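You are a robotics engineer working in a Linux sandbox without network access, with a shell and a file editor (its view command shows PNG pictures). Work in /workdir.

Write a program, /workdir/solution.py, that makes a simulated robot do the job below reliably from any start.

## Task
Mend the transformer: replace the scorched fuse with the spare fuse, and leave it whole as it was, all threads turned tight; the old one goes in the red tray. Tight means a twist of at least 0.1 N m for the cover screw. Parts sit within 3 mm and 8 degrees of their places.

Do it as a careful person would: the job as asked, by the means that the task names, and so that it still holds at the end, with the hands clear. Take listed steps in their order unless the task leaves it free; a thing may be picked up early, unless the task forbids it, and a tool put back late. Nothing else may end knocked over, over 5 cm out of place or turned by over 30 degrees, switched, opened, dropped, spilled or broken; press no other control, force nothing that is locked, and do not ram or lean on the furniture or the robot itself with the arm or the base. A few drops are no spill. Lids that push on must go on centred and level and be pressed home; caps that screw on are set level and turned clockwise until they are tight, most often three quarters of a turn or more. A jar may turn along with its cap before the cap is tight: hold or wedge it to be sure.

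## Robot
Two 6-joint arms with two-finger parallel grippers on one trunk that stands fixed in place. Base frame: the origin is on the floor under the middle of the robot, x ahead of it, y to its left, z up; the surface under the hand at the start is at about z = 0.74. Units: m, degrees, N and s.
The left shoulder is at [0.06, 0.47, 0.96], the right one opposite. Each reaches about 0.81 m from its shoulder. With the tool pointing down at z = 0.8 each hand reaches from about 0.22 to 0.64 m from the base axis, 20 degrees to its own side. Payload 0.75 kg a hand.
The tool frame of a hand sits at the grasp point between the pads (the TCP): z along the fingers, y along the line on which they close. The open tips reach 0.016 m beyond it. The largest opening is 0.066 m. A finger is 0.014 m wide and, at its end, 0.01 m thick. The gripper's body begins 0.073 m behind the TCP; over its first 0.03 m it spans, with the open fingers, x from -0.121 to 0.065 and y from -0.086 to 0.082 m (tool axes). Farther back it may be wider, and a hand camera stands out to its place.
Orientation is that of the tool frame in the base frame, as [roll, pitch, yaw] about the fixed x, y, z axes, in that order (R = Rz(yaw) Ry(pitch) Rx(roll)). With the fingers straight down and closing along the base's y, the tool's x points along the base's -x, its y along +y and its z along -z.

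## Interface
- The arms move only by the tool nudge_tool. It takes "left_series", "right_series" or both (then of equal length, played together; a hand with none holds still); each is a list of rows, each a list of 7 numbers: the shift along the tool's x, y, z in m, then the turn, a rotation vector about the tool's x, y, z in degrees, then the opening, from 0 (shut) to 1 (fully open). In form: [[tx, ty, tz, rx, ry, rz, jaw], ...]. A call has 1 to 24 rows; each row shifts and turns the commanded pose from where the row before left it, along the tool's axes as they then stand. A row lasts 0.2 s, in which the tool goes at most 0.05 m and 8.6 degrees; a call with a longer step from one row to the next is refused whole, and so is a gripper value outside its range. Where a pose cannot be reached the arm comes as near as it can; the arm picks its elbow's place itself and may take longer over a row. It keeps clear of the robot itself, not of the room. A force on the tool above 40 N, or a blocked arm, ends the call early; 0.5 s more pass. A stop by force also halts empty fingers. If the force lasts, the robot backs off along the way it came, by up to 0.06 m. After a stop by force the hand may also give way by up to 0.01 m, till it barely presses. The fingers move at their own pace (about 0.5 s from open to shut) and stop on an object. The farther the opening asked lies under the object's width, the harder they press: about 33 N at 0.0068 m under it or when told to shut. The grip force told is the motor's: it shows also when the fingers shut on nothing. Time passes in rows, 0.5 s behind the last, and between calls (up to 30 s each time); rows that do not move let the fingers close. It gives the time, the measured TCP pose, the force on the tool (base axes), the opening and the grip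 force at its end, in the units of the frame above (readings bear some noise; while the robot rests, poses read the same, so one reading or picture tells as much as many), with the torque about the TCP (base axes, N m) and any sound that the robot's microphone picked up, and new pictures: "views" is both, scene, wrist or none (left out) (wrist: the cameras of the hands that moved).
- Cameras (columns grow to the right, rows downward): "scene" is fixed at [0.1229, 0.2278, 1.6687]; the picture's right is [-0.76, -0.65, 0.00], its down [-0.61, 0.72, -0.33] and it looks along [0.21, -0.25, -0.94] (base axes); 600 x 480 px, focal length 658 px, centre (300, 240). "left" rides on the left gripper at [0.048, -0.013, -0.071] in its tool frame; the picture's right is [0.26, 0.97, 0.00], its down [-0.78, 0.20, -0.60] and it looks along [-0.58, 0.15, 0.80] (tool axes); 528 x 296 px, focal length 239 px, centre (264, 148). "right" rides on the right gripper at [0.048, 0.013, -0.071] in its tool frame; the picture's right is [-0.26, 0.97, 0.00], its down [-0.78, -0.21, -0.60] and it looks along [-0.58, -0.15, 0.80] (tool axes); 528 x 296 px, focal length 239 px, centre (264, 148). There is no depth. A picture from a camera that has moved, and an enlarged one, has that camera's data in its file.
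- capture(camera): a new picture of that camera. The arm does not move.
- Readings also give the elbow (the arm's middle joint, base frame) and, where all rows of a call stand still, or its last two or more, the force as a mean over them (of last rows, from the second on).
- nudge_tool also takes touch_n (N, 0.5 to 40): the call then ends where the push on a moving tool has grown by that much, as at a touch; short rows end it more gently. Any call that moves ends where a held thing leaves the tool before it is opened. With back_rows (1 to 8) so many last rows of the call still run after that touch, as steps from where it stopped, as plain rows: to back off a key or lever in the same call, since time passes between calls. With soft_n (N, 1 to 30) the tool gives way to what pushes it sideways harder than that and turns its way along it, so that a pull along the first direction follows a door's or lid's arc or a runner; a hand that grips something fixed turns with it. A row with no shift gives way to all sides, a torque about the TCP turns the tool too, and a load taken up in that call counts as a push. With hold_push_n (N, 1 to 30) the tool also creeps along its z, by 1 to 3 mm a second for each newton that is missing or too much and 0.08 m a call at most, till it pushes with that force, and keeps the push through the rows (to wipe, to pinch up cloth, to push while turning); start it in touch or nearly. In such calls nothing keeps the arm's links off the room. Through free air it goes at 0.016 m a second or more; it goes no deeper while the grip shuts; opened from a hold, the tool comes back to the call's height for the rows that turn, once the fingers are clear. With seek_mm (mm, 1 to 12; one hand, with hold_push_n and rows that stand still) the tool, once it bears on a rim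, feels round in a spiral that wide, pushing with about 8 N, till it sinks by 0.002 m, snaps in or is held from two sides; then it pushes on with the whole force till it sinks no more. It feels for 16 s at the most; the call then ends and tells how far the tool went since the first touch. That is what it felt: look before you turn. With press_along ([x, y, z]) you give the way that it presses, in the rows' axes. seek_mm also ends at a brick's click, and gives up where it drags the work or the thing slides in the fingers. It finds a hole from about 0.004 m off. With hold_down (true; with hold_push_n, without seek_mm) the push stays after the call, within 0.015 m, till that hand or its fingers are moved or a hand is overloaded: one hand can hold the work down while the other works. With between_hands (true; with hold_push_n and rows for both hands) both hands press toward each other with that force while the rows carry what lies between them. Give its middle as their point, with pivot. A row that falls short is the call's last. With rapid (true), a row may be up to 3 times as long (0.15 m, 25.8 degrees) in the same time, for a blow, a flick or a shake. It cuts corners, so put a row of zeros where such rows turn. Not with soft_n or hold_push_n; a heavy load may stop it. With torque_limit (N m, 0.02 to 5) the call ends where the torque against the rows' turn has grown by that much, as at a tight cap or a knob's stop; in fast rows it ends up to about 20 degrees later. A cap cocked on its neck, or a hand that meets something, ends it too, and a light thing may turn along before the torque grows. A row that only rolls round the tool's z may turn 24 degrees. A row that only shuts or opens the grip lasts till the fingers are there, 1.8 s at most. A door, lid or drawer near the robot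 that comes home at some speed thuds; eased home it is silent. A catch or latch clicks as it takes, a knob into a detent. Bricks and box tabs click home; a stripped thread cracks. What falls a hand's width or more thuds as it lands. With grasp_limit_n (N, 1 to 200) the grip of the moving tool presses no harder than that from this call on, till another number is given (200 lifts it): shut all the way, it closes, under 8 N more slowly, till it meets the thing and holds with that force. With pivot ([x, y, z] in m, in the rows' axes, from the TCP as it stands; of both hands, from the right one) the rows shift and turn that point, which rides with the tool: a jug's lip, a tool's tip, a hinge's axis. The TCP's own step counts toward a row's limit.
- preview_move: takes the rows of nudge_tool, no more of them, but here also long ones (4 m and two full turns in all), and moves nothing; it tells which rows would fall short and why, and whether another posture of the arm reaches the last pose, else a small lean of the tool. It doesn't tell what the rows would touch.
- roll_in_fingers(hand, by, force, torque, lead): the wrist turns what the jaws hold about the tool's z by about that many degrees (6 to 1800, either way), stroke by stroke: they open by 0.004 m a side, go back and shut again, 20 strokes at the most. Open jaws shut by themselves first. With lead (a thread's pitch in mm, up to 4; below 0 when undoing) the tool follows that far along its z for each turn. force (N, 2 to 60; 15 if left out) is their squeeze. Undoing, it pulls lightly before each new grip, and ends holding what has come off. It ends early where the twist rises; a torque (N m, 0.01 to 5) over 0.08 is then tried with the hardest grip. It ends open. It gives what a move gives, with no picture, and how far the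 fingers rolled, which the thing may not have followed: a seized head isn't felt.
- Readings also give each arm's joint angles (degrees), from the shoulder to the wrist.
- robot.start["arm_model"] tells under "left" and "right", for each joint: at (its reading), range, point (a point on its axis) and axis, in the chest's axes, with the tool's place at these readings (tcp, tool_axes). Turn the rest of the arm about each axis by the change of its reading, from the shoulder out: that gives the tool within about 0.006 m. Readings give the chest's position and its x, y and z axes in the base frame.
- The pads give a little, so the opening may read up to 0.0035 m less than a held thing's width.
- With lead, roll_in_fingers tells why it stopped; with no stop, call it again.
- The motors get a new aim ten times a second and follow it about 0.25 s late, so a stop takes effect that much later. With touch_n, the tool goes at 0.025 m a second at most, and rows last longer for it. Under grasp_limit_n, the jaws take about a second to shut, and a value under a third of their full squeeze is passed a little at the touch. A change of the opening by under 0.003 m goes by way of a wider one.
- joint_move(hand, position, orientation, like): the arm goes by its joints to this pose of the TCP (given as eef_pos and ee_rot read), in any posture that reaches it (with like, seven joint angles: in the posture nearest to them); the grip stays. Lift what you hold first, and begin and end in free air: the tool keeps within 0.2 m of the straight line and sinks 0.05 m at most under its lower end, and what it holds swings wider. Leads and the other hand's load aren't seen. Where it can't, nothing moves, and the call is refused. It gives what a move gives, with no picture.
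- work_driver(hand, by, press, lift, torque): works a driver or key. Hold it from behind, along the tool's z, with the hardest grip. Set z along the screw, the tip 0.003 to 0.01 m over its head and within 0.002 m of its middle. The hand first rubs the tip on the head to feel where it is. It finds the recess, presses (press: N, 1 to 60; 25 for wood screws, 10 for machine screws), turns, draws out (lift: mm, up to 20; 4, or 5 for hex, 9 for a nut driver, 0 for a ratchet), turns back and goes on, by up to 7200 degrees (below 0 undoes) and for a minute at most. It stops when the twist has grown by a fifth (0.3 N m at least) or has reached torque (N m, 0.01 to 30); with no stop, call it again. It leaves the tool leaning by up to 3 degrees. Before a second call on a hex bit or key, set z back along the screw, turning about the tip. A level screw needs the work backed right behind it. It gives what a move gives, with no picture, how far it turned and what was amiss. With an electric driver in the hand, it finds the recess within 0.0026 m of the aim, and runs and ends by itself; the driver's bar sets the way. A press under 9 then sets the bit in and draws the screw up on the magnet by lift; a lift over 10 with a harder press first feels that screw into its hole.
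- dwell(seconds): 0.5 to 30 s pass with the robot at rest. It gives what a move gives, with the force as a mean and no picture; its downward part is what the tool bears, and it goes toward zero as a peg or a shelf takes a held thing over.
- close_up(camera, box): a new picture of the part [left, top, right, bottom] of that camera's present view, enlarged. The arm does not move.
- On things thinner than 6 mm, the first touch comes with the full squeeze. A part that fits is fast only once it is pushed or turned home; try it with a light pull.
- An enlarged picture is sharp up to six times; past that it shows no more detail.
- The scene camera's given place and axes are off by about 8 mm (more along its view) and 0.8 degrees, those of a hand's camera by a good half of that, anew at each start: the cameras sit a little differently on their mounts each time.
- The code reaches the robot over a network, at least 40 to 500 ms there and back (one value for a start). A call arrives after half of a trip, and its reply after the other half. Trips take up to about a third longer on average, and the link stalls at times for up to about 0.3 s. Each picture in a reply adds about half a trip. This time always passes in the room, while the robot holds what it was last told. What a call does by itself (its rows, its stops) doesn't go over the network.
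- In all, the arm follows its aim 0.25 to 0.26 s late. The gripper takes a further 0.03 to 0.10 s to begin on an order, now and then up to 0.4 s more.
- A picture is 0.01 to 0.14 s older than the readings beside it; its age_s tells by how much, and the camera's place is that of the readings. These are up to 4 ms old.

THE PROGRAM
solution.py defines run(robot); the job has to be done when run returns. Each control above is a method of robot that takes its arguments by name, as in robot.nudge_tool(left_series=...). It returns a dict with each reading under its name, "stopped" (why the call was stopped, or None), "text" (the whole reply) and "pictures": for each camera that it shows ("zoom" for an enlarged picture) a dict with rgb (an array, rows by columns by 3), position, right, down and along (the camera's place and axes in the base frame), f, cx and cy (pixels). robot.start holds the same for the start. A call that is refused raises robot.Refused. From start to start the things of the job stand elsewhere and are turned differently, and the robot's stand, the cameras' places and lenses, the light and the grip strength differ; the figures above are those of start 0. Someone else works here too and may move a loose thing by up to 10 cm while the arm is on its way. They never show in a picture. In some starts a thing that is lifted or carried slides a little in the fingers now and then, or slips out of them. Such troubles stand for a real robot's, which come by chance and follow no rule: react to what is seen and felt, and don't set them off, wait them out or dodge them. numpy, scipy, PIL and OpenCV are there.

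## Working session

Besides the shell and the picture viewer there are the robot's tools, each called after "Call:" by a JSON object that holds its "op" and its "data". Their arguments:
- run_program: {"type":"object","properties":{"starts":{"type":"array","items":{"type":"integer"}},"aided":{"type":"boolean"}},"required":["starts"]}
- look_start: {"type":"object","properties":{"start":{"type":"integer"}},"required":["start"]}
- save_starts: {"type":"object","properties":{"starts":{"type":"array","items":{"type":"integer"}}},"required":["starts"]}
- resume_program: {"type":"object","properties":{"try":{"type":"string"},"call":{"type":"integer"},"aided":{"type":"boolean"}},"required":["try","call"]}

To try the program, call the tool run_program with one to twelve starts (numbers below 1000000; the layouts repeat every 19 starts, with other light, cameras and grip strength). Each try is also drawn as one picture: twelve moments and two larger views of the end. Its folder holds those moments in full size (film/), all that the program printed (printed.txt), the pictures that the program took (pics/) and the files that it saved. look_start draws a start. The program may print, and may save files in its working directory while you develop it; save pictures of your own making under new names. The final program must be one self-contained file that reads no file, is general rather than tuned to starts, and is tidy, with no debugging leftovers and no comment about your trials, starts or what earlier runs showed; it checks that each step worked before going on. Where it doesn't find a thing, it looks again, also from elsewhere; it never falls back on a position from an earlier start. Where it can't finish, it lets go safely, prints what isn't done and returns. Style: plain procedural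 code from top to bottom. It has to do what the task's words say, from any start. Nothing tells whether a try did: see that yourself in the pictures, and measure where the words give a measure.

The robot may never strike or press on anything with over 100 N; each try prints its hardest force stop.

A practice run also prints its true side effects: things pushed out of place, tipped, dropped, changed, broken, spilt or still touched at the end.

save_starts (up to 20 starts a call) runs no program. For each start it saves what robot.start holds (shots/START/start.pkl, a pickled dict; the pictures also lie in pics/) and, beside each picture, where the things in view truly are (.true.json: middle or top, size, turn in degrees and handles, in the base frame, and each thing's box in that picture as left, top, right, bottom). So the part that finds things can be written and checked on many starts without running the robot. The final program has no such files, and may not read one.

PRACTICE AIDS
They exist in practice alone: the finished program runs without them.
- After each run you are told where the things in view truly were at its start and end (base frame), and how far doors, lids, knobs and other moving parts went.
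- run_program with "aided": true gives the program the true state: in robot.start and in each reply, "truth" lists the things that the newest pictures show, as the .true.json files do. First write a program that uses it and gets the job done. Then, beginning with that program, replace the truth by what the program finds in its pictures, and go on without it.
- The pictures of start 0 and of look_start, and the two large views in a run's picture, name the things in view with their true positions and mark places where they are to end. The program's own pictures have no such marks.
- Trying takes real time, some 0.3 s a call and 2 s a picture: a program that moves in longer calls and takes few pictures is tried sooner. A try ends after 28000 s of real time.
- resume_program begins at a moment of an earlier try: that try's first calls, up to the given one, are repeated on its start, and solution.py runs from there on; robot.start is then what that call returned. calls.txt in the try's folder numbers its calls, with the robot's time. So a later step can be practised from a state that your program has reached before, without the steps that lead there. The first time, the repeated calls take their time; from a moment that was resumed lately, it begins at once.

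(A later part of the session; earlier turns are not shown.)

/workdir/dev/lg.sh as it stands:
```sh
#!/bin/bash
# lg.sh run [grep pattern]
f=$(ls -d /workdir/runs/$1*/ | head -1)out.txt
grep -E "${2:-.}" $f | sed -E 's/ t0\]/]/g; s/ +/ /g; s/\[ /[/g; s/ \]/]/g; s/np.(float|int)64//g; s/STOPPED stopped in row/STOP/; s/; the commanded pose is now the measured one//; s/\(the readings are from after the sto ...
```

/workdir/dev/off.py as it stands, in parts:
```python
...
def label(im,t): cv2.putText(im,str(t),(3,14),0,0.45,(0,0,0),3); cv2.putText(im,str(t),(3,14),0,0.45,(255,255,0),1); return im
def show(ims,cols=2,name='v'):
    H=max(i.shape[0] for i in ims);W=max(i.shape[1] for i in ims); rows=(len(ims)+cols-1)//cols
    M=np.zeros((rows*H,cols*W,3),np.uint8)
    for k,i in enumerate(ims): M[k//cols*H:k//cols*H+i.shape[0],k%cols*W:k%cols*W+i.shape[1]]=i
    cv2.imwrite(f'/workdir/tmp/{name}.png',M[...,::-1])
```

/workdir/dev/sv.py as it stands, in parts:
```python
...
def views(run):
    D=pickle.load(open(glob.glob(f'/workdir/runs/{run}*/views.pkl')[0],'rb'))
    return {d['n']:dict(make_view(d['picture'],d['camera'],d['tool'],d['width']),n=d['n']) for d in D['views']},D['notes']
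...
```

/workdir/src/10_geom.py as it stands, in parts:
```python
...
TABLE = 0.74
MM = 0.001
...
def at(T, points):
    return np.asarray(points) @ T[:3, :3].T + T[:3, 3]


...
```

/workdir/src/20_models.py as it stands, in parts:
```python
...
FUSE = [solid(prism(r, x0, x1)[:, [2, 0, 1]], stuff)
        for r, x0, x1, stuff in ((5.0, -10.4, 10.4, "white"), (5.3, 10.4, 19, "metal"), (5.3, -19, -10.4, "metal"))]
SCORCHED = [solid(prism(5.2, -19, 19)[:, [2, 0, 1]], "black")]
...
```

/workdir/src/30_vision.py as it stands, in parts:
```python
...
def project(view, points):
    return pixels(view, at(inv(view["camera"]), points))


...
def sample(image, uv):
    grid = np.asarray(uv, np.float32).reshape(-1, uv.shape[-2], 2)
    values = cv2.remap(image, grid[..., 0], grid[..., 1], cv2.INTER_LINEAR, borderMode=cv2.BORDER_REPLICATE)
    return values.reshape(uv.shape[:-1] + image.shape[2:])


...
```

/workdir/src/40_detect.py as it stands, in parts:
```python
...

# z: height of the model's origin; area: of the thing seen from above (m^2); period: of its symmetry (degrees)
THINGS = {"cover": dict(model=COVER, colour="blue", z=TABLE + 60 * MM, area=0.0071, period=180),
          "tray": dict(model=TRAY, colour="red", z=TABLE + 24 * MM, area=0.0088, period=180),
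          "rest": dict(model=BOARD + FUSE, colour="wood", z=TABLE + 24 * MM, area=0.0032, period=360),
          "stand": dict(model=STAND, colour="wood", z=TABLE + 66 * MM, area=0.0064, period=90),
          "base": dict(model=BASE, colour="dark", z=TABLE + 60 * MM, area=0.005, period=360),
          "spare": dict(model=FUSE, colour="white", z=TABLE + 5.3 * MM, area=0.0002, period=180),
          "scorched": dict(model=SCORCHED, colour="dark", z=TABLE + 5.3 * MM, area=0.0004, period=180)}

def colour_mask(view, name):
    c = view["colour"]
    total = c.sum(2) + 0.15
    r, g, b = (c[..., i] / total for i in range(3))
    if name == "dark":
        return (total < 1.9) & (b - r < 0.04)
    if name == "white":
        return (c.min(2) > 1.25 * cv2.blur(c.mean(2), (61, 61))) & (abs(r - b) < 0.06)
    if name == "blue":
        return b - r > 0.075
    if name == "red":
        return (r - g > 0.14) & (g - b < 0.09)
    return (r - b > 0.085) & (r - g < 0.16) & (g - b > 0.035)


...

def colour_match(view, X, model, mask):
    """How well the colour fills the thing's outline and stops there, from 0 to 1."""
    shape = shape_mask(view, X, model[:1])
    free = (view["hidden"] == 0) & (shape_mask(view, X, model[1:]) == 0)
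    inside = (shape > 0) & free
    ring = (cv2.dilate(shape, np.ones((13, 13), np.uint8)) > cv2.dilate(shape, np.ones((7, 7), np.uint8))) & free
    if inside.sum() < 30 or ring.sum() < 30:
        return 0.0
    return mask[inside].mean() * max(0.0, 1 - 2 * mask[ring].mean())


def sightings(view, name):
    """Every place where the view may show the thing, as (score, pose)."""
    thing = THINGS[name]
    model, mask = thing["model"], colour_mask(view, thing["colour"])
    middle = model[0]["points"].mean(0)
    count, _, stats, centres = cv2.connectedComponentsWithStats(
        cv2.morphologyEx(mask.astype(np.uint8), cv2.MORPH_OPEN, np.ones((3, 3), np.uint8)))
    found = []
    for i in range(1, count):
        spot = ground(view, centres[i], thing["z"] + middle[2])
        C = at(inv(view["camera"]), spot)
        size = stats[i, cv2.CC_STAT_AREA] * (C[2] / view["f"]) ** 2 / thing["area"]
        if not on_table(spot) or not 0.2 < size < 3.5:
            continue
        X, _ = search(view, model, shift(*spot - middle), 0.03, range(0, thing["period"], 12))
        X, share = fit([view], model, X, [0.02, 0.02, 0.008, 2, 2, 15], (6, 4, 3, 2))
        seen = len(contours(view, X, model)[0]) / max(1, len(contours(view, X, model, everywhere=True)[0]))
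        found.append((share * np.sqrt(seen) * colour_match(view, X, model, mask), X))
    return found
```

```bash
cd /workdir; cat src/80_fuse.py src/90_run.py dev/hook.py
```

```text
# ---------------------------------------------------------------- the fuses

HOLDER = placed(BASE, inv(SEAT))  # the base, seen from the fuse's place in it


def seat_grip(hand):
    """The tool's pose at the clips, in the base's frame."""
    return max((SEAT @ turn(z=flip) @ fuse_grip() for flip in (0, 180)),
               key=lambda G: ease(hand, S["place"]["base"] @ G, ["base", "scorched", "spare"]))


def find_base(hand):
    """Fix the pose of the open base; it shows which end of the transformer is which."""
    travel(hand, S["place"]["base"] @ shift(z=0.075) @ seat_grip(hand), OPEN)
    view = hand_view(hand)
    fits = [(*locate(view, BASE, S["place"]["base"] @ turn(z=flip), 0.02, tilt=2), flip) for flip in (0, 180)]
    X, share, flip = max(fits, key=lambda f: f[1])
    if share < 0.45:
        survey(["base"])
        approach(hand, "base", seat_grip(hand))
    else:
        S["place"].update(base=X, cover=S["place"]["cover"] @ turn(z=flip))
    travel(hand, S["place"]["base"] @ shift(z=0.05) @ seat_grip(hand), OPEN)
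    pinpoint(hand, "base", BASE, 0.008, square_up=True)
    pinpoint(hand, "base", BASE, 0.003)
    say("base", S["place"]["base"][:3, 3], heading(S["place"]["base"]), tr("base"))  #D


def close_on_fuse(hand, name, model, grip, opening):
    """Come down on the fuse, checking by eye where it lies between the fingers, and shut them.
    Returns its pose in the tool's frame."""
    travel(hand, shift(z=0.035) @ S["place"][name] @ grip, opening)
    X = pinpoint(hand, name, model, 0.015)
    settle(hand, shift(z=0.012) @ X @ grip, 1.5 * MM)
    X = pinpoint(hand, name, model, 0.004)
    for k in range(4):
        move(hand, X @ grip, step=0.012, take_up=1.0 if k == 0 else 0.6)
        X = pinpoint(hand, name, model, 0.002, close_view(hand, X[:3, 3], 0.06))
        miss = (inv(X @ grip) @ tool(hand))[:3, 3]
        say("at fuse", miss * 1e3, st(hand))  #D
        if abs(miss[0]) < 1.5 * MM and abs(miss[1]) < 3 * MM and miss[2] > -1.5 * MM:
            break
    play(hand, [(STILL, 0.22), (STILL, SHUT)])
    if not 7 * MM < width(hand) < 11.5 * MM:
        set_jaws(hand, opening)
        rise_by(hand, 0.04)
        raise Failed(f"the fingers missed the {name} fuse")
    return shift(-miss[0], 0, -miss[2]) @ inv(grip) @ turn(z=0 if grip[0, 0] > 0 else 180)


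def take_fuse(hand, name, pitch=0):
    """Pick up a fuse from its rest or from the table; returns its pose in the tool's frame."""
    model = THINGS[name]["model"]
    if name == "spare" and S["on rest"]:
        approach(hand, "rest", best_grip(hand, "rest", fuse_grip(pitch), ["spare"]))
        travel(hand, shift(z=0.05) @ S["place"]["rest"] @ best_grip(hand, "rest", fuse_grip(pitch), ["spare"]))
        S["place"]["spare"] = pinpoint(hand, "rest", BOARD + FUSE, 0.012, square_up=True)
        model = FUSE + placed(BOARD, STILL, outlined=False)
    else:
        approach(hand, name, best_grip(hand, name, fuse_grip(pitch)))
    held = close_on_fuse(hand, name, model, best_grip(hand, name, fuse_grip(pitch), ["rest"]), 0.45)
    S["ground"] = S["place"][name][2, 3] - (24 * MM if name == "spare" and S["on rest"] else 5.3 * MM)
    S["on rest"] &= name != "spare"
    close_view(hand, at(tool(hand) @ held, [0, 0, 0]), 0.06); note(held=held)  #D
    rise_by(hand, 0.04)
    check_grip(hand, name, 7 * MM)
    return held


def lay_fuse(hand, name, held, X):
    """Lay the fuse on the table at the pose X."""
    X = max((X @ turn(z=flip) for flip in (0, 180)), key=lambda Y: ease(hand, Y @ inv(held), [name]))
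    X[2, 3] = S["ground"] + 5.3 * MM
    travel(hand, shift(z=0.04) @ X @ inv(held), ignore=[name])
    check_grip(hand, name, 7 * MM)
    settle(hand, shift(z=0.018) @ X @ inv(held), 2 * MM)
    move(hand, shift(z=0.004) @ X @ inv(held), step=0.01)
    play(hand, [(STILL, SHUT)] * 5, hold_push_n=2, press_along=list(tool(hand)[2, :3] * -1))
    say("laid", off(X, tool(hand) @ held), st(hand))  #D
    S["place"][name] = X
    play(hand, [(STILL, 0.2), (STILL, NARROW), (STILL, AJAR)])
    rise_by(hand, 0.05)


def pull_old_fuse(hand):
    find_base(hand)
    S["place"]["scorched"] = S["place"]["base"] @ SEAT
    grip = inv(SEAT) @ seat_grip(hand) @ shift(z=-MM)
    held = close_on_fuse(hand, "scorched", SCORCHED + HOLDER, grip, AJAR)
    for _ in range(6):
        rise_by(hand, 0.007)
        hand_view(hand); say("pull", st(hand), tr("scorched", "base"))  #D
        if heard("pop"):
            break
    rise_by(hand, 0.035)
    check_grip(hand, "scorched", 7 * MM)
    S["ground"] = S["place"]["base"][2, 3] - 60 * MM
    return held


def drop_in_tray(hand, held):
    """Let the old fuse go just over the tray's floor; False if this hand cannot get there."""
    for _ in range(3):
        score, T = release_pose(hand, held)
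        say("release", score, lean(T))  #D
        if score < 0:
            return False
        before = S["place"]["tray"]
        travel(hand, within_reach(hand, shift(z=0.08) @ T, 0.588), ignore=["scorched"])
        check_grip(hand, "scorched", 7 * MM)
        if not recognise("tray", [hand_view(hand)]):
            survey(["tray"])
        elif norm(S["place"]["tray"][:2, 3] - before[:2, 3]) < 0.04:
            break
    score, T = release_pose(hand, held)
    if score < 0:
        return False
    move(hand, shift(z=0.025) @ T)
    move(hand, T, step=0.012)
    say("over tray", off(T, tool(hand)), tr("tray"))  #D
    check_grip(hand, "scorched", 7 * MM)
    set_jaws(hand, NARROW, 3)
    S["place"].pop("scorched")
    rise_by(hand, 0.08)
    hand_view(hand); say("binned", tr("scorched", "tray"))  #D
    return True


def bin_old_fuse(hand):
    held = pull_old_fuse(hand)
    if not drop_in_tray(hand, held):
        other = HANDS[hand == "left"]
        _, spot, pitch = max(((*relay_place(hand, other, p, "scorched"), p) for p in (0, 10, 20)),
                             key=lambda option: option[0] - 4e-4 * option[2])
        lay_fuse(hand, "scorched", held, spot)
        stand_by(hand)
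        if not drop_in_tray(other, take_fuse(other, "scorched", pitch)):
            raise Failed("the tray is out of reach")
        stand_by(other)


def bring_spare(hand):
    """If the hand cannot take the spare upright where it lies, move it to where it can."""
    def ease_at_spare(carrier, pitch):
        grip = best_grip(carrier, "spare", fuse_grip(pitch), ["rest"])
        return ease(carrier, S["place"]["spare"] @ grip, ["spare", "rest"])

    if ease_at_spare(hand, 0) > 0.005:
        return
    options = []
    for carrier in HANDS:
        for pitch in (0, 10, 20, 30):
            if ease_at_spare(carrier, pitch) > 0:
                score, spot = relay_place(hand, carrier, pitch, "spare")
                options.append((min(score, ease_at_spare(carrier, pitch)) - 6e-4 * pitch, carrier, pitch, spot))
    score, carrier, pitch, spot = max(options, key=lambda option: option[0], default=(-1, None, None, None))
    say("relay", score, carrier, pitch, spot)  #D
    if score < -0.03:
        raise Failed("the spare fuse is out of reach")
    if carrier != hand:
        stand_by(hand)
    lay_fuse(carrier, "spare", take_fuse(carrier, "spare", pitch), spot)
    if carrier != hand:
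        stand_by(carrier)


def press_in(hand, held):
    """Set one end of the fuse in its clip, slide it up to the stop, level it and press until it snaps."""
    side, grip = (1 if held[0, 3] > 0 else -1), seat_grip(hand)
    middle = shift(*held[:3, 3])

    def aim(height):
        seat = S["place"]["base"] @ grip @ shift(z=11.5 * MM)
        return seat @ shift(3 * MM * side, 0, -height) @ turn(y=8 * side) @ inv(middle)

    travel(hand, aim(0.045), ignore=["spare"])
    check_grip(hand, "spare", 7 * MM)
    pinpoint(hand, "base", BASE, 0.012)
    settle(hand, aim(0.028))
    pinpoint(hand, "base", BASE, 0.004)
    settle(hand, aim(0.011))
    pinpoint(hand, "base", BASE, 0.002)
    close_view(hand, at(tool(hand) @ held, [0, 0, 0]), 0.06); note(held=held)  #D
    say("above", off(aim(0.011), tool(hand)), st(hand), tr("spare", "base"))  #D
    slide = [(shift(-k * MM * side), SHUT) for k in range(1, 15)]
    tip_down = [(middle @ turn(y=-2 * min(k, 4) * side) @ inv(middle), SHUT) for k in range(1, 10)]
    snapped = False
    for path, force in (([(STILL, SHUT)] * 10, 8), ([(STILL, SHUT)] * 3 + slide, 2), (tip_down, 8), ([(STILL, SHUT)] * 8, 20)):
        play(hand, path, hold_push_n=force)
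        snapped |= heard("snap")
        hand_view(hand); say("press", force, off(aim(0) @ middle, tool(hand) @ middle), st(hand), tr("spare", "base"))  #D
    play(hand, [(STILL, SHUT)] * 8, hold_push_n=1)
    return snapped


def fit_spare(hand):
    bring_spare(hand)
    find_base(hand)
    held = take_fuse(hand, "spare")
    if not press_in(hand, held):
        rise_by(hand, 0.05)
        check_grip(hand, "spare", 7 * MM)
        lay_fuse(hand, "spare", held, relay_place(hand, hand, 0, "spare")[1])
        raise Failed("the spare fuse did not snap in")
    set_jaws(hand, NARROW)
    S["place"].pop("spare")
    rise_by(hand, 0.04)
    set_jaws(hand, OPEN)
    seat = pinpoint(hand, "base", BASE, 0.01) @ SEAT
    view = close_view(hand, seat[:3, 3], 0.06)
    X, share = fit([view], FUSE + placed(HOLDER, STILL, outlined=False), seat, [2 * MM] * 3 + [0.1, 5, 5])
    say("seated", share, off(seat, X), tr("spare", "base")); note(model=FUSE, X=X)  #D
    find_base(hand)


# ---------------------------------------------------------------- the job

def begin(robot):
    start = robot.start
    S.clear()
    S.update(robot=robot, now=start, model=start["arm_model"], place={}, mount={}, sounds=[], lost=set())
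    S["lens"] = {hand: {key: start["pictures"][hand][key] for key in ("f", "cx", "cy")} for hand in HANDS}
    S["jaw"] = {hand: OPEN for hand in HANDS}
    S["slack"] = {hand: np.zeros(6) for hand in HANDS}
    S["zero"] = {hand: np.zeros(6) for hand in HANDS}
    S["on rest"] = True


def working_hand():
    """Of the hands that reach the transformer with ease, the one nearer to the spare."""
    reach = {hand: stretch(hand, S["place"]["cover"] @ DOWN) for hand in HANDS}
    able = [hand for hand in HANDS if reach[hand] < 0.535] or [min(HANDS, key=reach.get)]
    return min(able, key=lambda hand: stretch(hand, S["place"]["spare"] @ DOWN))


def run(robot):
    begin(robot)
    for hand in HANDS:
        move(hand, within_reach(hand, raised(tool(hand), 1.05)))
    survey(["cover", "tray", "rest", "stand"])
    S["place"].update(base=S["place"]["cover"], spare=S["place"]["rest"])
    hand = working_hand()
    say("hand", hand)  #D
    for step in (loosen_screw, open_transformer, bin_old_fuse, fit_spare, close_transformer, tighten_screw):
        mark(step.__name__, hand=hand)  #D
        step(hand)
        if step is loosen_screw:
            S["place"]["base"] = S["place"]["cover"]
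    rise_by(hand, 0.04)
    stand_by(hand)
import pickle, time
np.set_printoptions(precision=2,suppress=True,linewidth=200)
K=np.array([1e3,1e3,1e3,57.3,57.3,57.3])
DEV=dict(n=0,truth={},views=[],n0=0)
class Spy:
    def __init__(s,r):
        s.r=r; s.start=r.start; s.Refused=r.Refused; s.see(r.start)
    def see(s,x):
        for t in x.get('truth',[]):
            if 'centre' in t: DEV['truth'][t['name']]=dict(t,n=DEV['n'])
    def __getattr__(s,k):
        f=getattr(s.r,k)
        def g(**kw):
            x=f(**kw)
            if k!='preview_move': DEV['n']+=1
            s.see(x); return x
        return g
_make_view=make_view
def make_view(picture,camera,tool=None,width=0.0):
    v=_make_view(picture,camera,tool,width); v['n']=DEV['n']+DEV['n0']
    if tool is not None or picture['rgb'].shape[0]==480: DEV['views'].append(dict(n=v['n'],picture={k:picture[k] for k in('rgb','f','cx','cy')},camera=camera,tool=tool,width=width))
    return v
def say(*a):
    with open('out.txt','a') as f: print(DEV['n']+DEV['n0'],f"t{S['now']['clock']:.0f}" if 'now' in S else '',*[round(x,3) if isinstance(x,float) else x for x in a],file=f)
def note(**kw): DEV.setdefault('notes',[]).append(dict(n=DEV['n']+DEV['n0'],**kw))
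def tr(*names):
    return ' '.join(f"[{n} {t['centre']} y{t['yaw']:.0f} t{t['tilt']}{'' if t['n']>=DEV['n']-1 else ' old'}]" for n in names for k,t in DEV['truth'].items() if k.endswith(n) or k.startswith(n+' fuse'))
def st(h): return f"F={reading(h,'force')} Tz={reading(h,'ft_torque')[2]} w={width(h)*1e3:.1f} {' '.join(S.get('sounds',[]))}"
def off(A,B): return (untwist(inv(A)@B)*K).round(1)
def mark(name,**kw):
    pickle.dump(dict(S={k:v for k,v in S.items() if k not in('robot','now')},n=DEV['n']+DEV['n0'],**kw),open(f'state_{name}.pkl','wb')); say('MARK',name)
def resume(robot,run,name):
    D=pickle.load(open(f'/workdir/runs/{run}/state_{name}.pkl','rb')); S.update(D['S']); S['robot']=robot; S['now']=robot.start; DEV['n0']=D['n']; return D
def dump(): pickle.dump(dict(views=DEV['views'],notes=DEV.get('notes',[])),open('views.pkl','wb'))
def spied(f):
    def g(robot):
        try: f(Spy(robot))
        finally: dump()
    return g
```

```bash
cd /workdir; dev/lg.sh 028 'MARK|rise|lag|stroke|cover in|lower|bears|parked|pull|release|over tray|binned|relay|laid|recognise|at fuse|EXC|base' 170 | cut -c1-170
```

```text
15 t22 recognise cover [(0.74), (0.67), (0.58), (0.29), (0.18), (0.18)] [.33 -.04 .8]
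15 t22 recognise tray [(0.96), (0.78)] [.45 .14 .76]
15 t22 recognise rest [(0.94), (0.81), (0.66), (0.11), (0.1), (0.09)] [.29 .18 .77]
15 t22 recognise stand [(0.82), (0.78), (0.39), (0.24), (0.2), (0.19)] [.45 -.29 .8]
15 t22 MARK loosen_screw
17 t33 recognise cover [(0.83)] [.34 -.05 .8]
20 t35 rise -.581 [screw [.34, -.063, .796] y-119] [cover [.34, -.063, .772] y-119]
20 t35 stroke range ((0.069), (-120), (120))
32 t51 stroke True -239.6 F=[.3, 1.3, 8.0] Tz=0.02 w=9.5 [screw [.339, -.063, .797] y103] [base [.332, -.075, .768] y-119]
35 t55 lag 11.6 rise .666
43 t67 stroke True -239.2 F=[1.4, .7, 10.0] Tz=0.04 w=9.6 [screw [.338, -.064, .797] y-22] [base [.332, -.076, .768] y-119]
46 t71 lag 5.2 rise 1.33
53 t81 stroke True -239.5 F=[.2, 1.3, 7.3] Tz=-.05 w=9.4 [screw [.339, -.064, .798] y-144] [base [.332, -.076, .768] y-119]
56 t85 lag .5 rise 1.995
61 t94 stroke True -239.6 F=[1.9, 1.2, 6.5] Tz=0.08 w=9.5 [screw [.338, -.065, .799] y97] [base [.331, -.077, .768] y-119]
64 t98 lag 3.4 rise 2.661
72 t110 stroke True -239.1 F=[-1.9, -5.4, 9.2] Tz=-.03 w=9.6 [screw [.338, -.065, .799] y-24] [base [.331, -.077, .768] y-119]
75 t114 lag 5.1 rise 3.325
79 t122 stroke True -239.7 F=[-2.2, -3.2, 6.7] Tz=0.01 w=9.6 [screw [.338, -.065, .8] y-146] [base [.331, -.078, .768] y-119]
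82 t126 lag .3 rise 3.991
87 t134 stroke True -239.5 F=[-3.6, -7.5, 6.0] Tz=-.05 w=9.4 [screw [.337, -.066, .801] y97] [base [.33, -.078, .768] y-119]
90 t138 lag 6.5 rise 4.656
94 t146 stroke True -239.5 F=[.1, -3.2, 5.2] Tz=0.02 w=9.6 [screw [.339, -.066, .801] y-24] [base [.332, -.079, .768] y-117]
97 t150 lag 5.5 rise 5.321
102 t158 stroke True -239.4 F=[.0, -1.1, 7.1] Tz=0.03 w=9.6 [screw [.341, -.066, .802] y-144] [base [.335, -.079, .768] y-114]
105 t162 lag 2.4 rise 5.986
109 t169 stroke True -239.2 F=[.1, -1.2, 7.4] Tz=0.0 w=9.8 [screw [.343, -.067, .802] y101 t2] [base [.337, -.08, .768] y-113]
112 t173 lag 6.8 rise 6.0
117 t181 stroke True -239.6 F=[1.6, -2.3, 10.3] Tz=0.06 w=9.5 [screw [.345, -.066, .802] y-20 t1] [base [.341, -.079, .768] y-110]
120 t185 lag 5.6 rise 6.0
123 t191 rise 8.419 [screw [.345, -.066, .802] y-20] [cover [.345, -.066, .772] y-110]
123 t191 MARK open_transformer
125 t193 recognise cover [(0.95), (0.29), (0.0)] [.34 -.07 .8]
133 t200 cover in hand .912 [. .1 .1 -.5 .2 .1] F=[-.7, -1.5, 5.0] Tz=0.09 w=54.0 [cover [.345, -.066, .773] y-110]
136 t203 cover in hand .947 [-.4 -.2 .2 1. . .] F=[1.0, 1.4, -7.0] Tz=-.03 w=54.0 [cover [.344, -.066, .837] y-110]
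138 t215 cover in hand .965 [-1. . . . -.2 .2] F=[-3.8, -3.9, 1.3] Tz=-.02 w=54.0 [cover [.444, -.107, .846] y-110]
140 t217 lower [2.2 -1.1 41.4 . -.1 -.2] F=[-1.0, -1.6, 2.0] Tz=0.01 w=54.0 
141 t218 lower [1.5 .2 18.1 -.1 -.4 .1] F=[1.1, .0, 3.1] Tz=-.01 w=54.0 
142 t219 lower [.9 .2 10.5 .1 -.1 .2] F=[.8, 1.0, 2.1] Tz=-.03 w=54.0 
143 t220 lower [-.3 -.8 2.9 -.3 .4 -.3] F=[.4, .9, 1.7] Tz=0.0 w=54.0 
144 t222 bears [.6 -1.3 .6 -.4 .1 -.2] F=[-3.2, -2.7, 8.6] Tz=0.02 w=54.0 
147 t225 parked [cover [.449, -.105, .767] y-111] [base [.339, -.081, .768] y-110] [screw [.45, -.105, .791] y-21]
147 t225 MARK bin_old_fuse
152 t230 base [.35 -.07 .8] -108.94 [base [.339, -.081, .768] y-110]
158 t235 at fuse [-.73 -.48 .14] F=[1.1, 1.3, 2.9] Tz=0.08 w=25.9 
161 t238 pull F=[1.8, 3.7, -12.8] Tz=-.05 w=8.6 [scorched [.33, -.103, .773] y-110 t1] [base [.338, -.082, .769] y-111]
163 t239 pull F=[1.9, 2.4, -13.4] Tz=0.02 w=8.6 [scorched [.329, -.104, .779] y-111 t1] [base [.337, -.083, .773] y-111 t3]
165 t240 pull F=[3.3, 4.0, -11.0] Tz=-.02 w=8.6 [scorched [.329, -.104, .788] y-110 t1] [base [.337, -.082, .778] y-111 t7]
167 t242 pull F=[.5, 1.2, -6.5] Tz=0.0 w=8.6 heard: pop [scorched [.33, -.102, .799] y-110] [base [.336, -.086, .768] y-111]
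168 t243 release .016 45.0
170 t247 recognise tray [] None
178 t260 recognise tray [(0.85), (0.83)] [.49 .15 .76]
178 t260 release .016 45.0
180 t266 recognise tray [] None
188 t279 recognise tray [(0.97), (0.85)] [.45 .14 .76]
188 t279 release .016 45.0
190 t285 recognise tray [] None
198 t299 recognise tray [(0.96), (0.85)] [.45 .14 .76]
200 t305 over tray [-6.6 -.4 -1.9 -. -.7 -.3] [tray [.44, .131, .752] y-90]
203 t308 binned [scorched [.464, .16, .749] y-103 t100] [tray [.443, .128, .752] y-90]
203 t308 MARK fit_spare
203 t308 relay .022 left 0 [[-.83 -.55 . .27]
206 t321 recognise rest [(0.84), (0.11)] [.28 .17 .76]
216 t331 at fuse [1.63 -1.14 -.42] F=[-3.9, 5.2, 3.9] Tz=0.09 w=29.9 
218 t332 at fuse [-.23 .32 .16] F=[-4.6, 6.2, 3.7] Tz=0.07 w=29.9 
225 t342 laid [-1.8 .3 4. -.1 .3 .3] F=[-2.1, 3.7, 9.6] Tz=-.03 w=9.2 
233 t354 base [.34 -.08 .8] -109.146 [base [.336, -.086, .768] y-111]
235 t359 recognise spare [(0.4), (0.02), (0.0), (0.0), (0.0)] [.29 .04 .74]
248 t382 recognise spare [(0.65), (0.4), (0.39), (0.39), (0.35), (0.33)] [.26 .04 .74]
250 t393 recognise spare [(0.4), (0.0), (0.0)] [.29 .04 .74]
263 t415 recognise spare [(0.68), (0.5), (0.46), (0.43), (0.41), (0.31)] [.26 .04 .75]
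265 t425 recognise spare [(0.4), (0.01), (0.0), (0.0)] [.29 .04 .74]
278 t447 recognise spare [(0.67), (0.45), (0.44), (0.42), (0.4), (0.3)] [.26 .04 .74]
280 t459 recognise spare [(0.39), (0.01), (0.0), (0.0), (0.0), (0.0)] [.29 .04 .74]
293 t482 recognise spare [(0.79), (0.45), (0.42), (0.4), (0.38), (0.27)] [.26 .04 .75]
293 t482 EXC approach:838 < take_fuse:1163 < fit_spare:1302 < run:1349 < run:1397 Failed('cannot get a good look at the spare')
```

```bash
cd /workdir; cat dev/sv.py; python3 dev/sv.py 028 3 0.9 170 203 235 218 20 123
```

```text
"sv.py run cols scale [n ...] : draw noted fits on the views"
exec(open('/workdir/dev/off.py').read())
def views(run):
    D=pickle.load(open(glob.glob(f'/workdir/runs/{run}*/views.pkl')[0],'rb'))
    return {d['n']:dict(make_view(d['picture'],d['camera'],d['tool'],d['width']),n=d['n']) for d in D['views']},D['notes']
if __name__=='__main__':
    V,N=views(sys.argv[1]); s=float(sys.argv[3]); want=[int(a) for a in sys.argv[4:]] or list(V); ims=[]
    for n in want:
        v=V[n]; im=cv2.resize(v['rgb'],None,fx=s,fy=s,interpolation=cv2.INTER_CUBIC)
        for t in N:
            if t['n']==n and 'model' in t: draw(v,t['X'],eval(t['model']) if isinstance(t['model'],str) else t['model'],s,im)
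        ims.append(label(im,n))
    show(ims,int(sys.argv[2])); print(list(V))
[5, 9, 14, 17, 19, 20, 22, 23, 25, 26, 34, 35, 45, 46, 55, 56, 63, 64, 74, 75, 81, 82, 89, 90, 96, 97, 104, 105, 111, 112, 119, 120, 122, 123, 125, 127, 129, 131, 133, 136, 138, 147, 149, 151, 152, 154, 156, 158, 161, 163, 165, 167, 170, 173, 177, 180, 183, 187, 190, 193, 197, 203, 206, 208, 210, 214, 216, 218, 220, 230, 232, 233, 235, 238, 242, 247, 250, 253, 257, 262, 265, 268, 272, 277, 280, 283, 287, 292]
```

View /workdir/tmp/v.png

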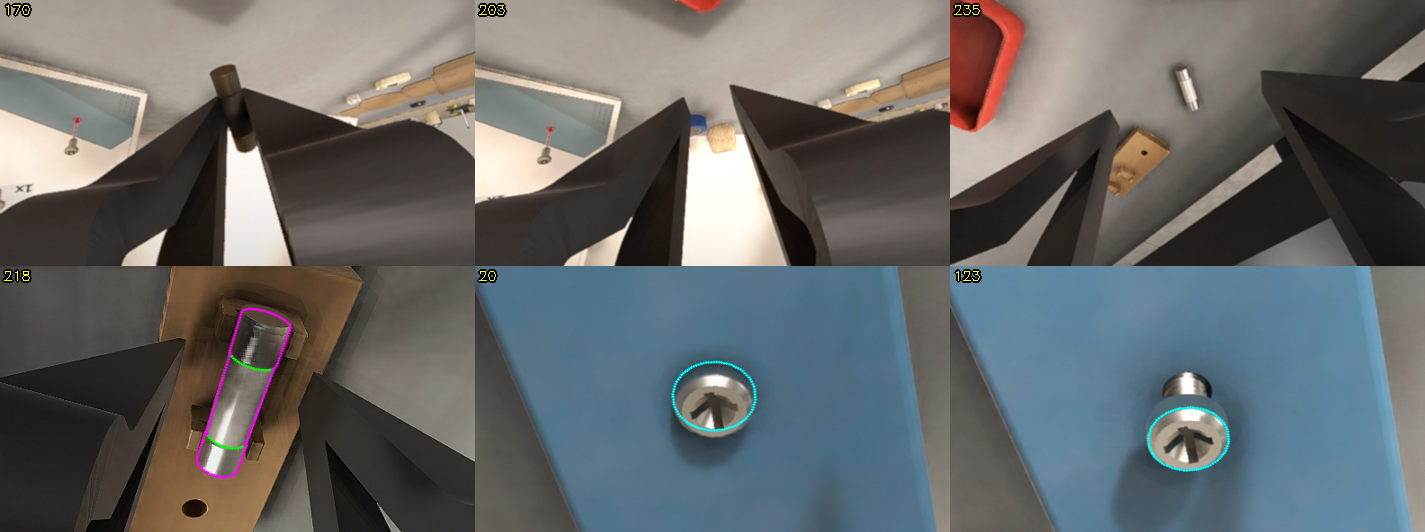

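```bash
cd /workdir; cat dev/off.py | head -30; cat > tmp/t1.py <<'E'
exec(open('/workdir/dev/sv.py').read().split("if __name__")[0])
V,N=views('028')
ims=[]
for n in (235,238,242,247):
    v=V[n]; t=time.time()
    m=colour_mask(v,'white')
    s=sorted(sightings(v,'spare'),key=lambda a:-a[0])
    print(n,round(time.time()-t,1),len(s),[(round(a,2),X[:3,3].round(3).tolist()) for a,X in s[:4]])
    im=v['rgb'].copy(); im[m]=(0,255,0); ims.append(label(im[:296,:528].copy() if im.shape[0]==296 else cv2.resize(im,(370,296)),n))
show(ims,2)
E
sed -i '1i import time' tmp/t1.py; python3 tmp/t1.py
```

```text
import sys,glob,os,pickle,time
for f in sorted(glob.glob('/workdir/src/[1-8]*.py')): exec(compile(open(f).read(),f,'exec'))
np.set_printoptions(precision=2,suppress=True,linewidth=200)
K=np.array([1e3,1e3,1e3,57.3,57.3,57.3])
def tool_of(st,h): return frame(Rotation.from_euler('xyz',st[h+'_ee_rot'],degrees=True).as_matrix(),st[h+'_eef_pos'])
def scene_cam(p): return frame(Rotation.from_matrix(np.c_[p['right'],p['down'],p['along']]).as_matrix(),p['position'])
def survey_data(run):
    D=pickle.load(open(f'/workdir/runs/{run}/log.pkl','rb')); T=pickle.load(open(f'/workdir/runs/{run}/truth.pkl','rb')); st=D['start']
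    cam={h:calibrate([st['pictures'][h]]+[l['reply']['pictures'][h] for l in D['log'][:4] if h in l['reply'].get('pictures',{})],h,st[h+'_gripper_width'])[0] for h in HANDS}
    V=[]
    for i,l in enumerate([dict(reply=st,state=st,tag='start')]+D['log']):
        for k,p in l['reply'].get('pictures',{}).items():
            if k=='scene': v=make_view(p,scene_cam(p))
            else:
                h=l['tag'] if k=='zoom' else k; t=tool_of(l['state'],h); v=make_view(p,t@cam[h],t,l['state'][h+'_gripper_width'])
            v['tag']=l['tag']; v['kind']=k; v['i']=i; V.append(v)
    return T,V
RUNS=sorted([os.path.basename(r) for r in glob.glob('/workdir/runs/01[567]_*')],key=lambda r:int(r.split('start')[1]))
def draw(v,X,model,s=2,im=None):
    if im is None: im=cv2.resize(v['rgb'],None,fx=s,fy=s,interpolation=cv2.INTER_CUBIC)
    P,N,E=contours(v,X,model)
    for u,e in zip(project(v,at(X,P)),E): cv2.circle(im,tuple(np.round(((u+0.5)*s-0.5)*16).astype(int)),12,(255,0,255) if e[0] else (0,255,0) if e[1] else (0,255,255),-1,cv2.LINE_AA,4)
    return im
def rect(v,X,xr,yr,z,s=8,axes='xy',grid=True):
    gx,gy=np.meshgrid(np.arange(xr[0],xr[1],1/s),np.arange(yr[1],yr[0],-1/s))
    P={'xy':np.dstack([gx,gy,0*gx+z]),'xz':np.dstack([gx,0*gx+z,gy]),'yz':np.dstack([0*gx+z,gx,gy])}[axes]/1e3
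    u=project(v,at(X,P)).astype(np.float32)
    im=cv2.remap(v['rgb'],u[...,0],u[...,1],cv2.INTER_CUBIC)
    if not grid: return im
    for x in range(int(np.ceil(xr[0]/5))*5,xr[1],5):
235 1.4 5 [(np.float64(0.4), [0.287, 0.041, 0.743]), (np.float64(0.02), [0.261, 0.204, 0.746]), (np.float64(0.0), [0.29, 0.113, 0.745]), (np.float64(0.0), [0.414, 0.194, 0.744])]
238 0.9 3 [(np.float64(0.2), [0.366, -0.114, 0.745]), (np.float64(0.18), [0.367, -0.114, 0.745]), (np.float64(0.0), [0.37, 0.531, 0.744])]
242 1.6 11 [(np.float64(0.65), [0.26, 0.042, 0.744]), (np.float64(0.24), [0.308, -0.107, 0.744]), (np.float64(0.24), [0.308, -0.107, 0.744]), (np.float64(0.12), [0.161, 0.668, 0.746])]
247 2.0 11 [(np.float64(0.39), [0.287, 0.043, 0.745]), (np.float64(0.23), [0.339, -0.091, 0.745]), (np.float64(0.14), [0.194, -0.595, 0.745]), (np.float64(0.12), [0.177, -0.166, 0.745])]
```

View /workdir/tmp/v.png

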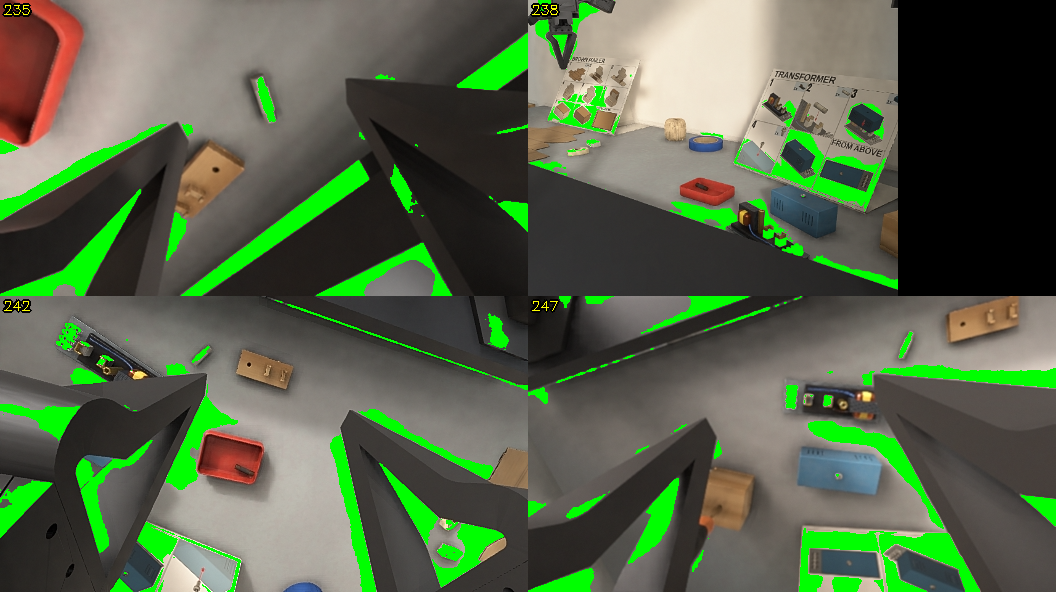

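```bash
cd /workdir; python3 - <<'E'
import re
p='src/40_detect.py'; s=open(p).read()
s=s.replace('''# z: height of the model's origin; area: of the thing seen from above (m^2); period: of its symmetry (degrees)''',
'''# z: height of the model's origin; area: what shows in its colour from above (m^2); period: of its symmetry (degrees)''')
s=s.replace('''"spare": dict(model=FUSE, colour="white", z=TABLE + 5.3 * MM, area=0.0002, period=180),
          "scorched": dict(model=SCORCHED, colour="dark", z=TABLE + 5.3 * MM, area=0.0004, period=180)}''',
'''"spare": dict(model=FUSE, colour="light fleck", z=TABLE + 5.3 * MM, area=0.00025, period=180),
          "scorched": dict(model=SCORCHED, colour="dark fleck", z=TABLE + 5.3 * MM, area=0.0004, period=180)}''')
s=s.replace('''    if name == "white":
        return (c.min(2) > 1.25 * cv2.blur(c.mean(2), (61, 61))) & (abs(r - b) < 0.06)
''','''    if name == "light fleck":
        return (total > 1.25 * cv2.medianBlur((25 * total).clip(0, 255).astype(np.uint8), 51) / 25) & (abs(r - b) < 0.06)
    if name == "dark fleck":
        return total < 0.68 * cv2.medianBlur((25 * total).clip(0, 255).astype(np.uint8), 51) / 25
''')
s=s.replace('''    return mask[inside].mean() * max(0.0, 1 - 2 * mask[ring].mean())''','''    return min(1.0, mask[inside].mean() / fill) * max(0.0, 1 - 2 * mask[ring].mean())''')
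s=s.replace('def colour_match(view, X, model, mask):','def colour_match(view, X, model, mask, fill):')
s=s.replace('''        found.append((share * np.sqrt(seen) * colour_match(view, X, model, mask), X))''','''        found.append((share * np.sqrt(seen) * colour_match(view, X, model, mask, 0.6 if name == "spare" else 1), X))''')
open(p,'w').write(s)
E
cat > tmp/t1.py <<'E'
exec(open('/workdir/dev/sv.py').read().split("if __name__")[0])
V,N=views('028')
ims=[]
for n in (235,242,247,250,257,262,272,277):
  for name in ('spare','scorched'):
    v=V[n]; t=time.time()
    m=colour_mask(v,THINGS[name]['colour'])
    s=sorted(sightings(v,name),key=lambda a:-a[0])
    print(n,name,round(time.time()-t,1),len(s),[(float(round(a,2)),X[:2,3].round(3).tolist()) for a,X in s[:3]])
    if n in(235,242):
        im=v['rgb'].copy(); im[m]=(0,255,0); ims.append(label(im,n))
show(ims,2)
E
python3 tmp/t1.py
```

```text
235 spare 1.6 5 [(0.58, [0.287, 0.041]), (0.05, [0.179, -0.075]), (0.0, [0.135, -0.09])]
235 scorched 2.1 10 [(0.42, [0.424, 0.188]), (0.22, [0.302, 0.125]), (0.16, [0.294, 0.042])]
242 spare 3.4 21 [(0.94, [0.26, 0.042]), (0.41, [0.308, -0.107]), (0.4, [0.308, -0.107])]
242 scorched 1.8 16 [(0.32, [0.281, 0.124]), (0.2, [0.711, -0.132]), (0.16, [0.451, 0.158])]
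247 spare 1.8 9 [(0.59, [0.287, 0.043]), (0.33, [0.174, -0.166]), (0.32, [0.339, -0.091])]
247 scorched 1.1 10 [(0.27, [0.467, -0.264]), (0.24, [0.305, 0.149]), (0.17, [0.102, -0.475])]
250 spare 1.6 5 [(0.57, [0.287, 0.041]), (0.08, [0.179, -0.074]), (0.0, [0.136, -0.09])]
250 scorched 1.5 9 [(0.32, [0.425, 0.186]), (0.24, [0.294, 0.04]), (0.1, [0.177, 0.025])]
257 spare 2.8 15 [(1.0, [0.261, 0.042]), (0.46, [0.306, -0.106]), (0.4, [0.308, -0.107])]
257 scorched 2.2 17 [(0.42, [0.284, 0.16]), (0.22, [0.266, 0.051]), (0.2, [0.724, -0.14])]
262 spare 2.4 15 [(0.56, [0.286, 0.043]), (0.46, [0.339, -0.091]), (0.28, [0.478, -0.108])]
262 scorched 0.9 10 [(0.32, [0.305, 0.139]), (0.21, [0.471, -0.265]), (0.2, [0.088, -0.462])]
272 spare 2.8 19 [(0.91, [0.261, 0.042]), (0.58, [0.293, -0.156]), (0.31, [0.627, 0.119])]
272 scorched 1.9 17 [(0.42, [0.282, 0.127]), (0.28, [0.452, 0.158]), (0.23, [0.723, -0.134])]
277 spare 2.4 14 [(0.65, [0.287, 0.043]), (0.32, [0.339, -0.091]), (0.25, [0.176, -0.161])]
277 scorched 1.1 10 [(0.32, [0.305, 0.133]), (0.28, [0.467, -0.265]), (0.25, [0.09, -0.463])]
```

View /workdir/tmp/v.png

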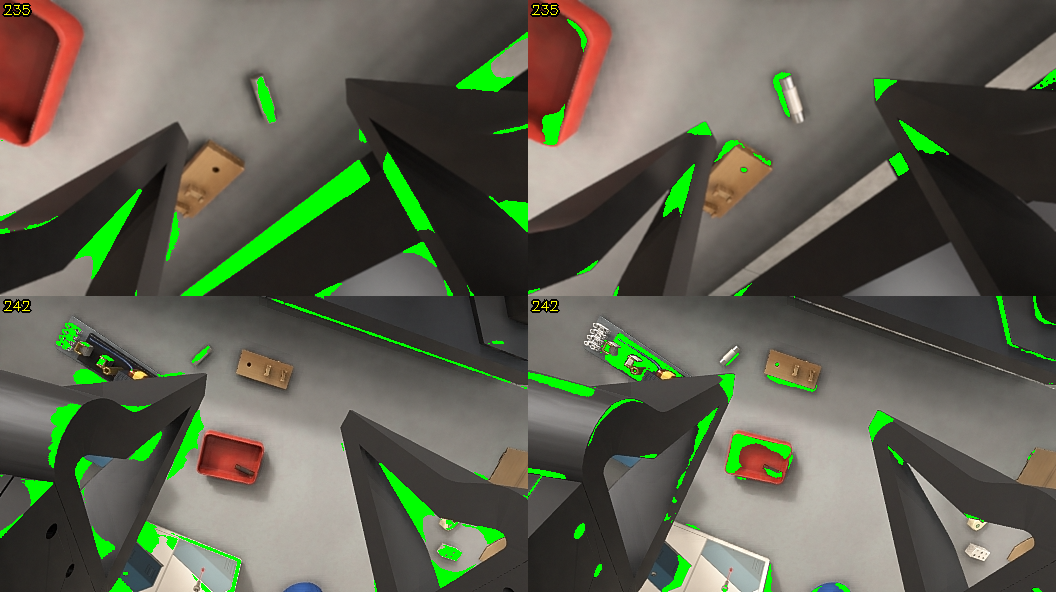

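```bash
cd /workdir; cat > tmp/t2.py <<'E'
exec(open('/workdir/dev/sv.py').read().split("if __name__")[0])
V,N=views('028')
def stray(view,X):
    grid=np.array([[[x,y,-19] for x in np.arange(-48,48.1,2)] for y in np.arange(-33,33.1,2)])*MM
    c=sample(view['colour'],project(view,at(X,grid)))
    return c[...,0]/np.maximum(c[...,1],0.02)
for n in (5,9,14,173,177,183,187,238,242,247,257):
    v=V[n]; s=sorted(sightings(v,'tray'),key=lambda a:-a[0])
    if s and s[0][0]>.4:
        r=stray(v,s[0][1]); print(n,round(s[0][0],2),np.percentile(r,[0.5,2,5,10,50,90]),(r<0.62*np.median(r)).sum()*4)
E
python3 tmp/t2.py
```

```text
5 0.78 [2.5  2.55 2.58 2.62 2.79 2.96] 0
9 0.96 [2.17 2.2  2.24 2.3  2.61 2.81] 0
173 0.85 [2.55 2.59 2.62 2.66 2.83 3.02] 0
177 0.83 [2.14 2.19 2.25 2.32 2.61 2.81] 0
183 0.85 [2.55 2.58 2.62 2.66 2.83 3.01] 0
187 0.97 [2.22 2.27 2.3  2.37 2.64 2.84] 0
238 0.83 [1.23 1.35 1.86 2.54 2.81 2.98] 300
242 0.94 [1.27 1.47 1.98 2.26 2.63 2.85] 220
257 0.85 [1.31 1.5  2.04 2.24 2.63 2.85] 184
```

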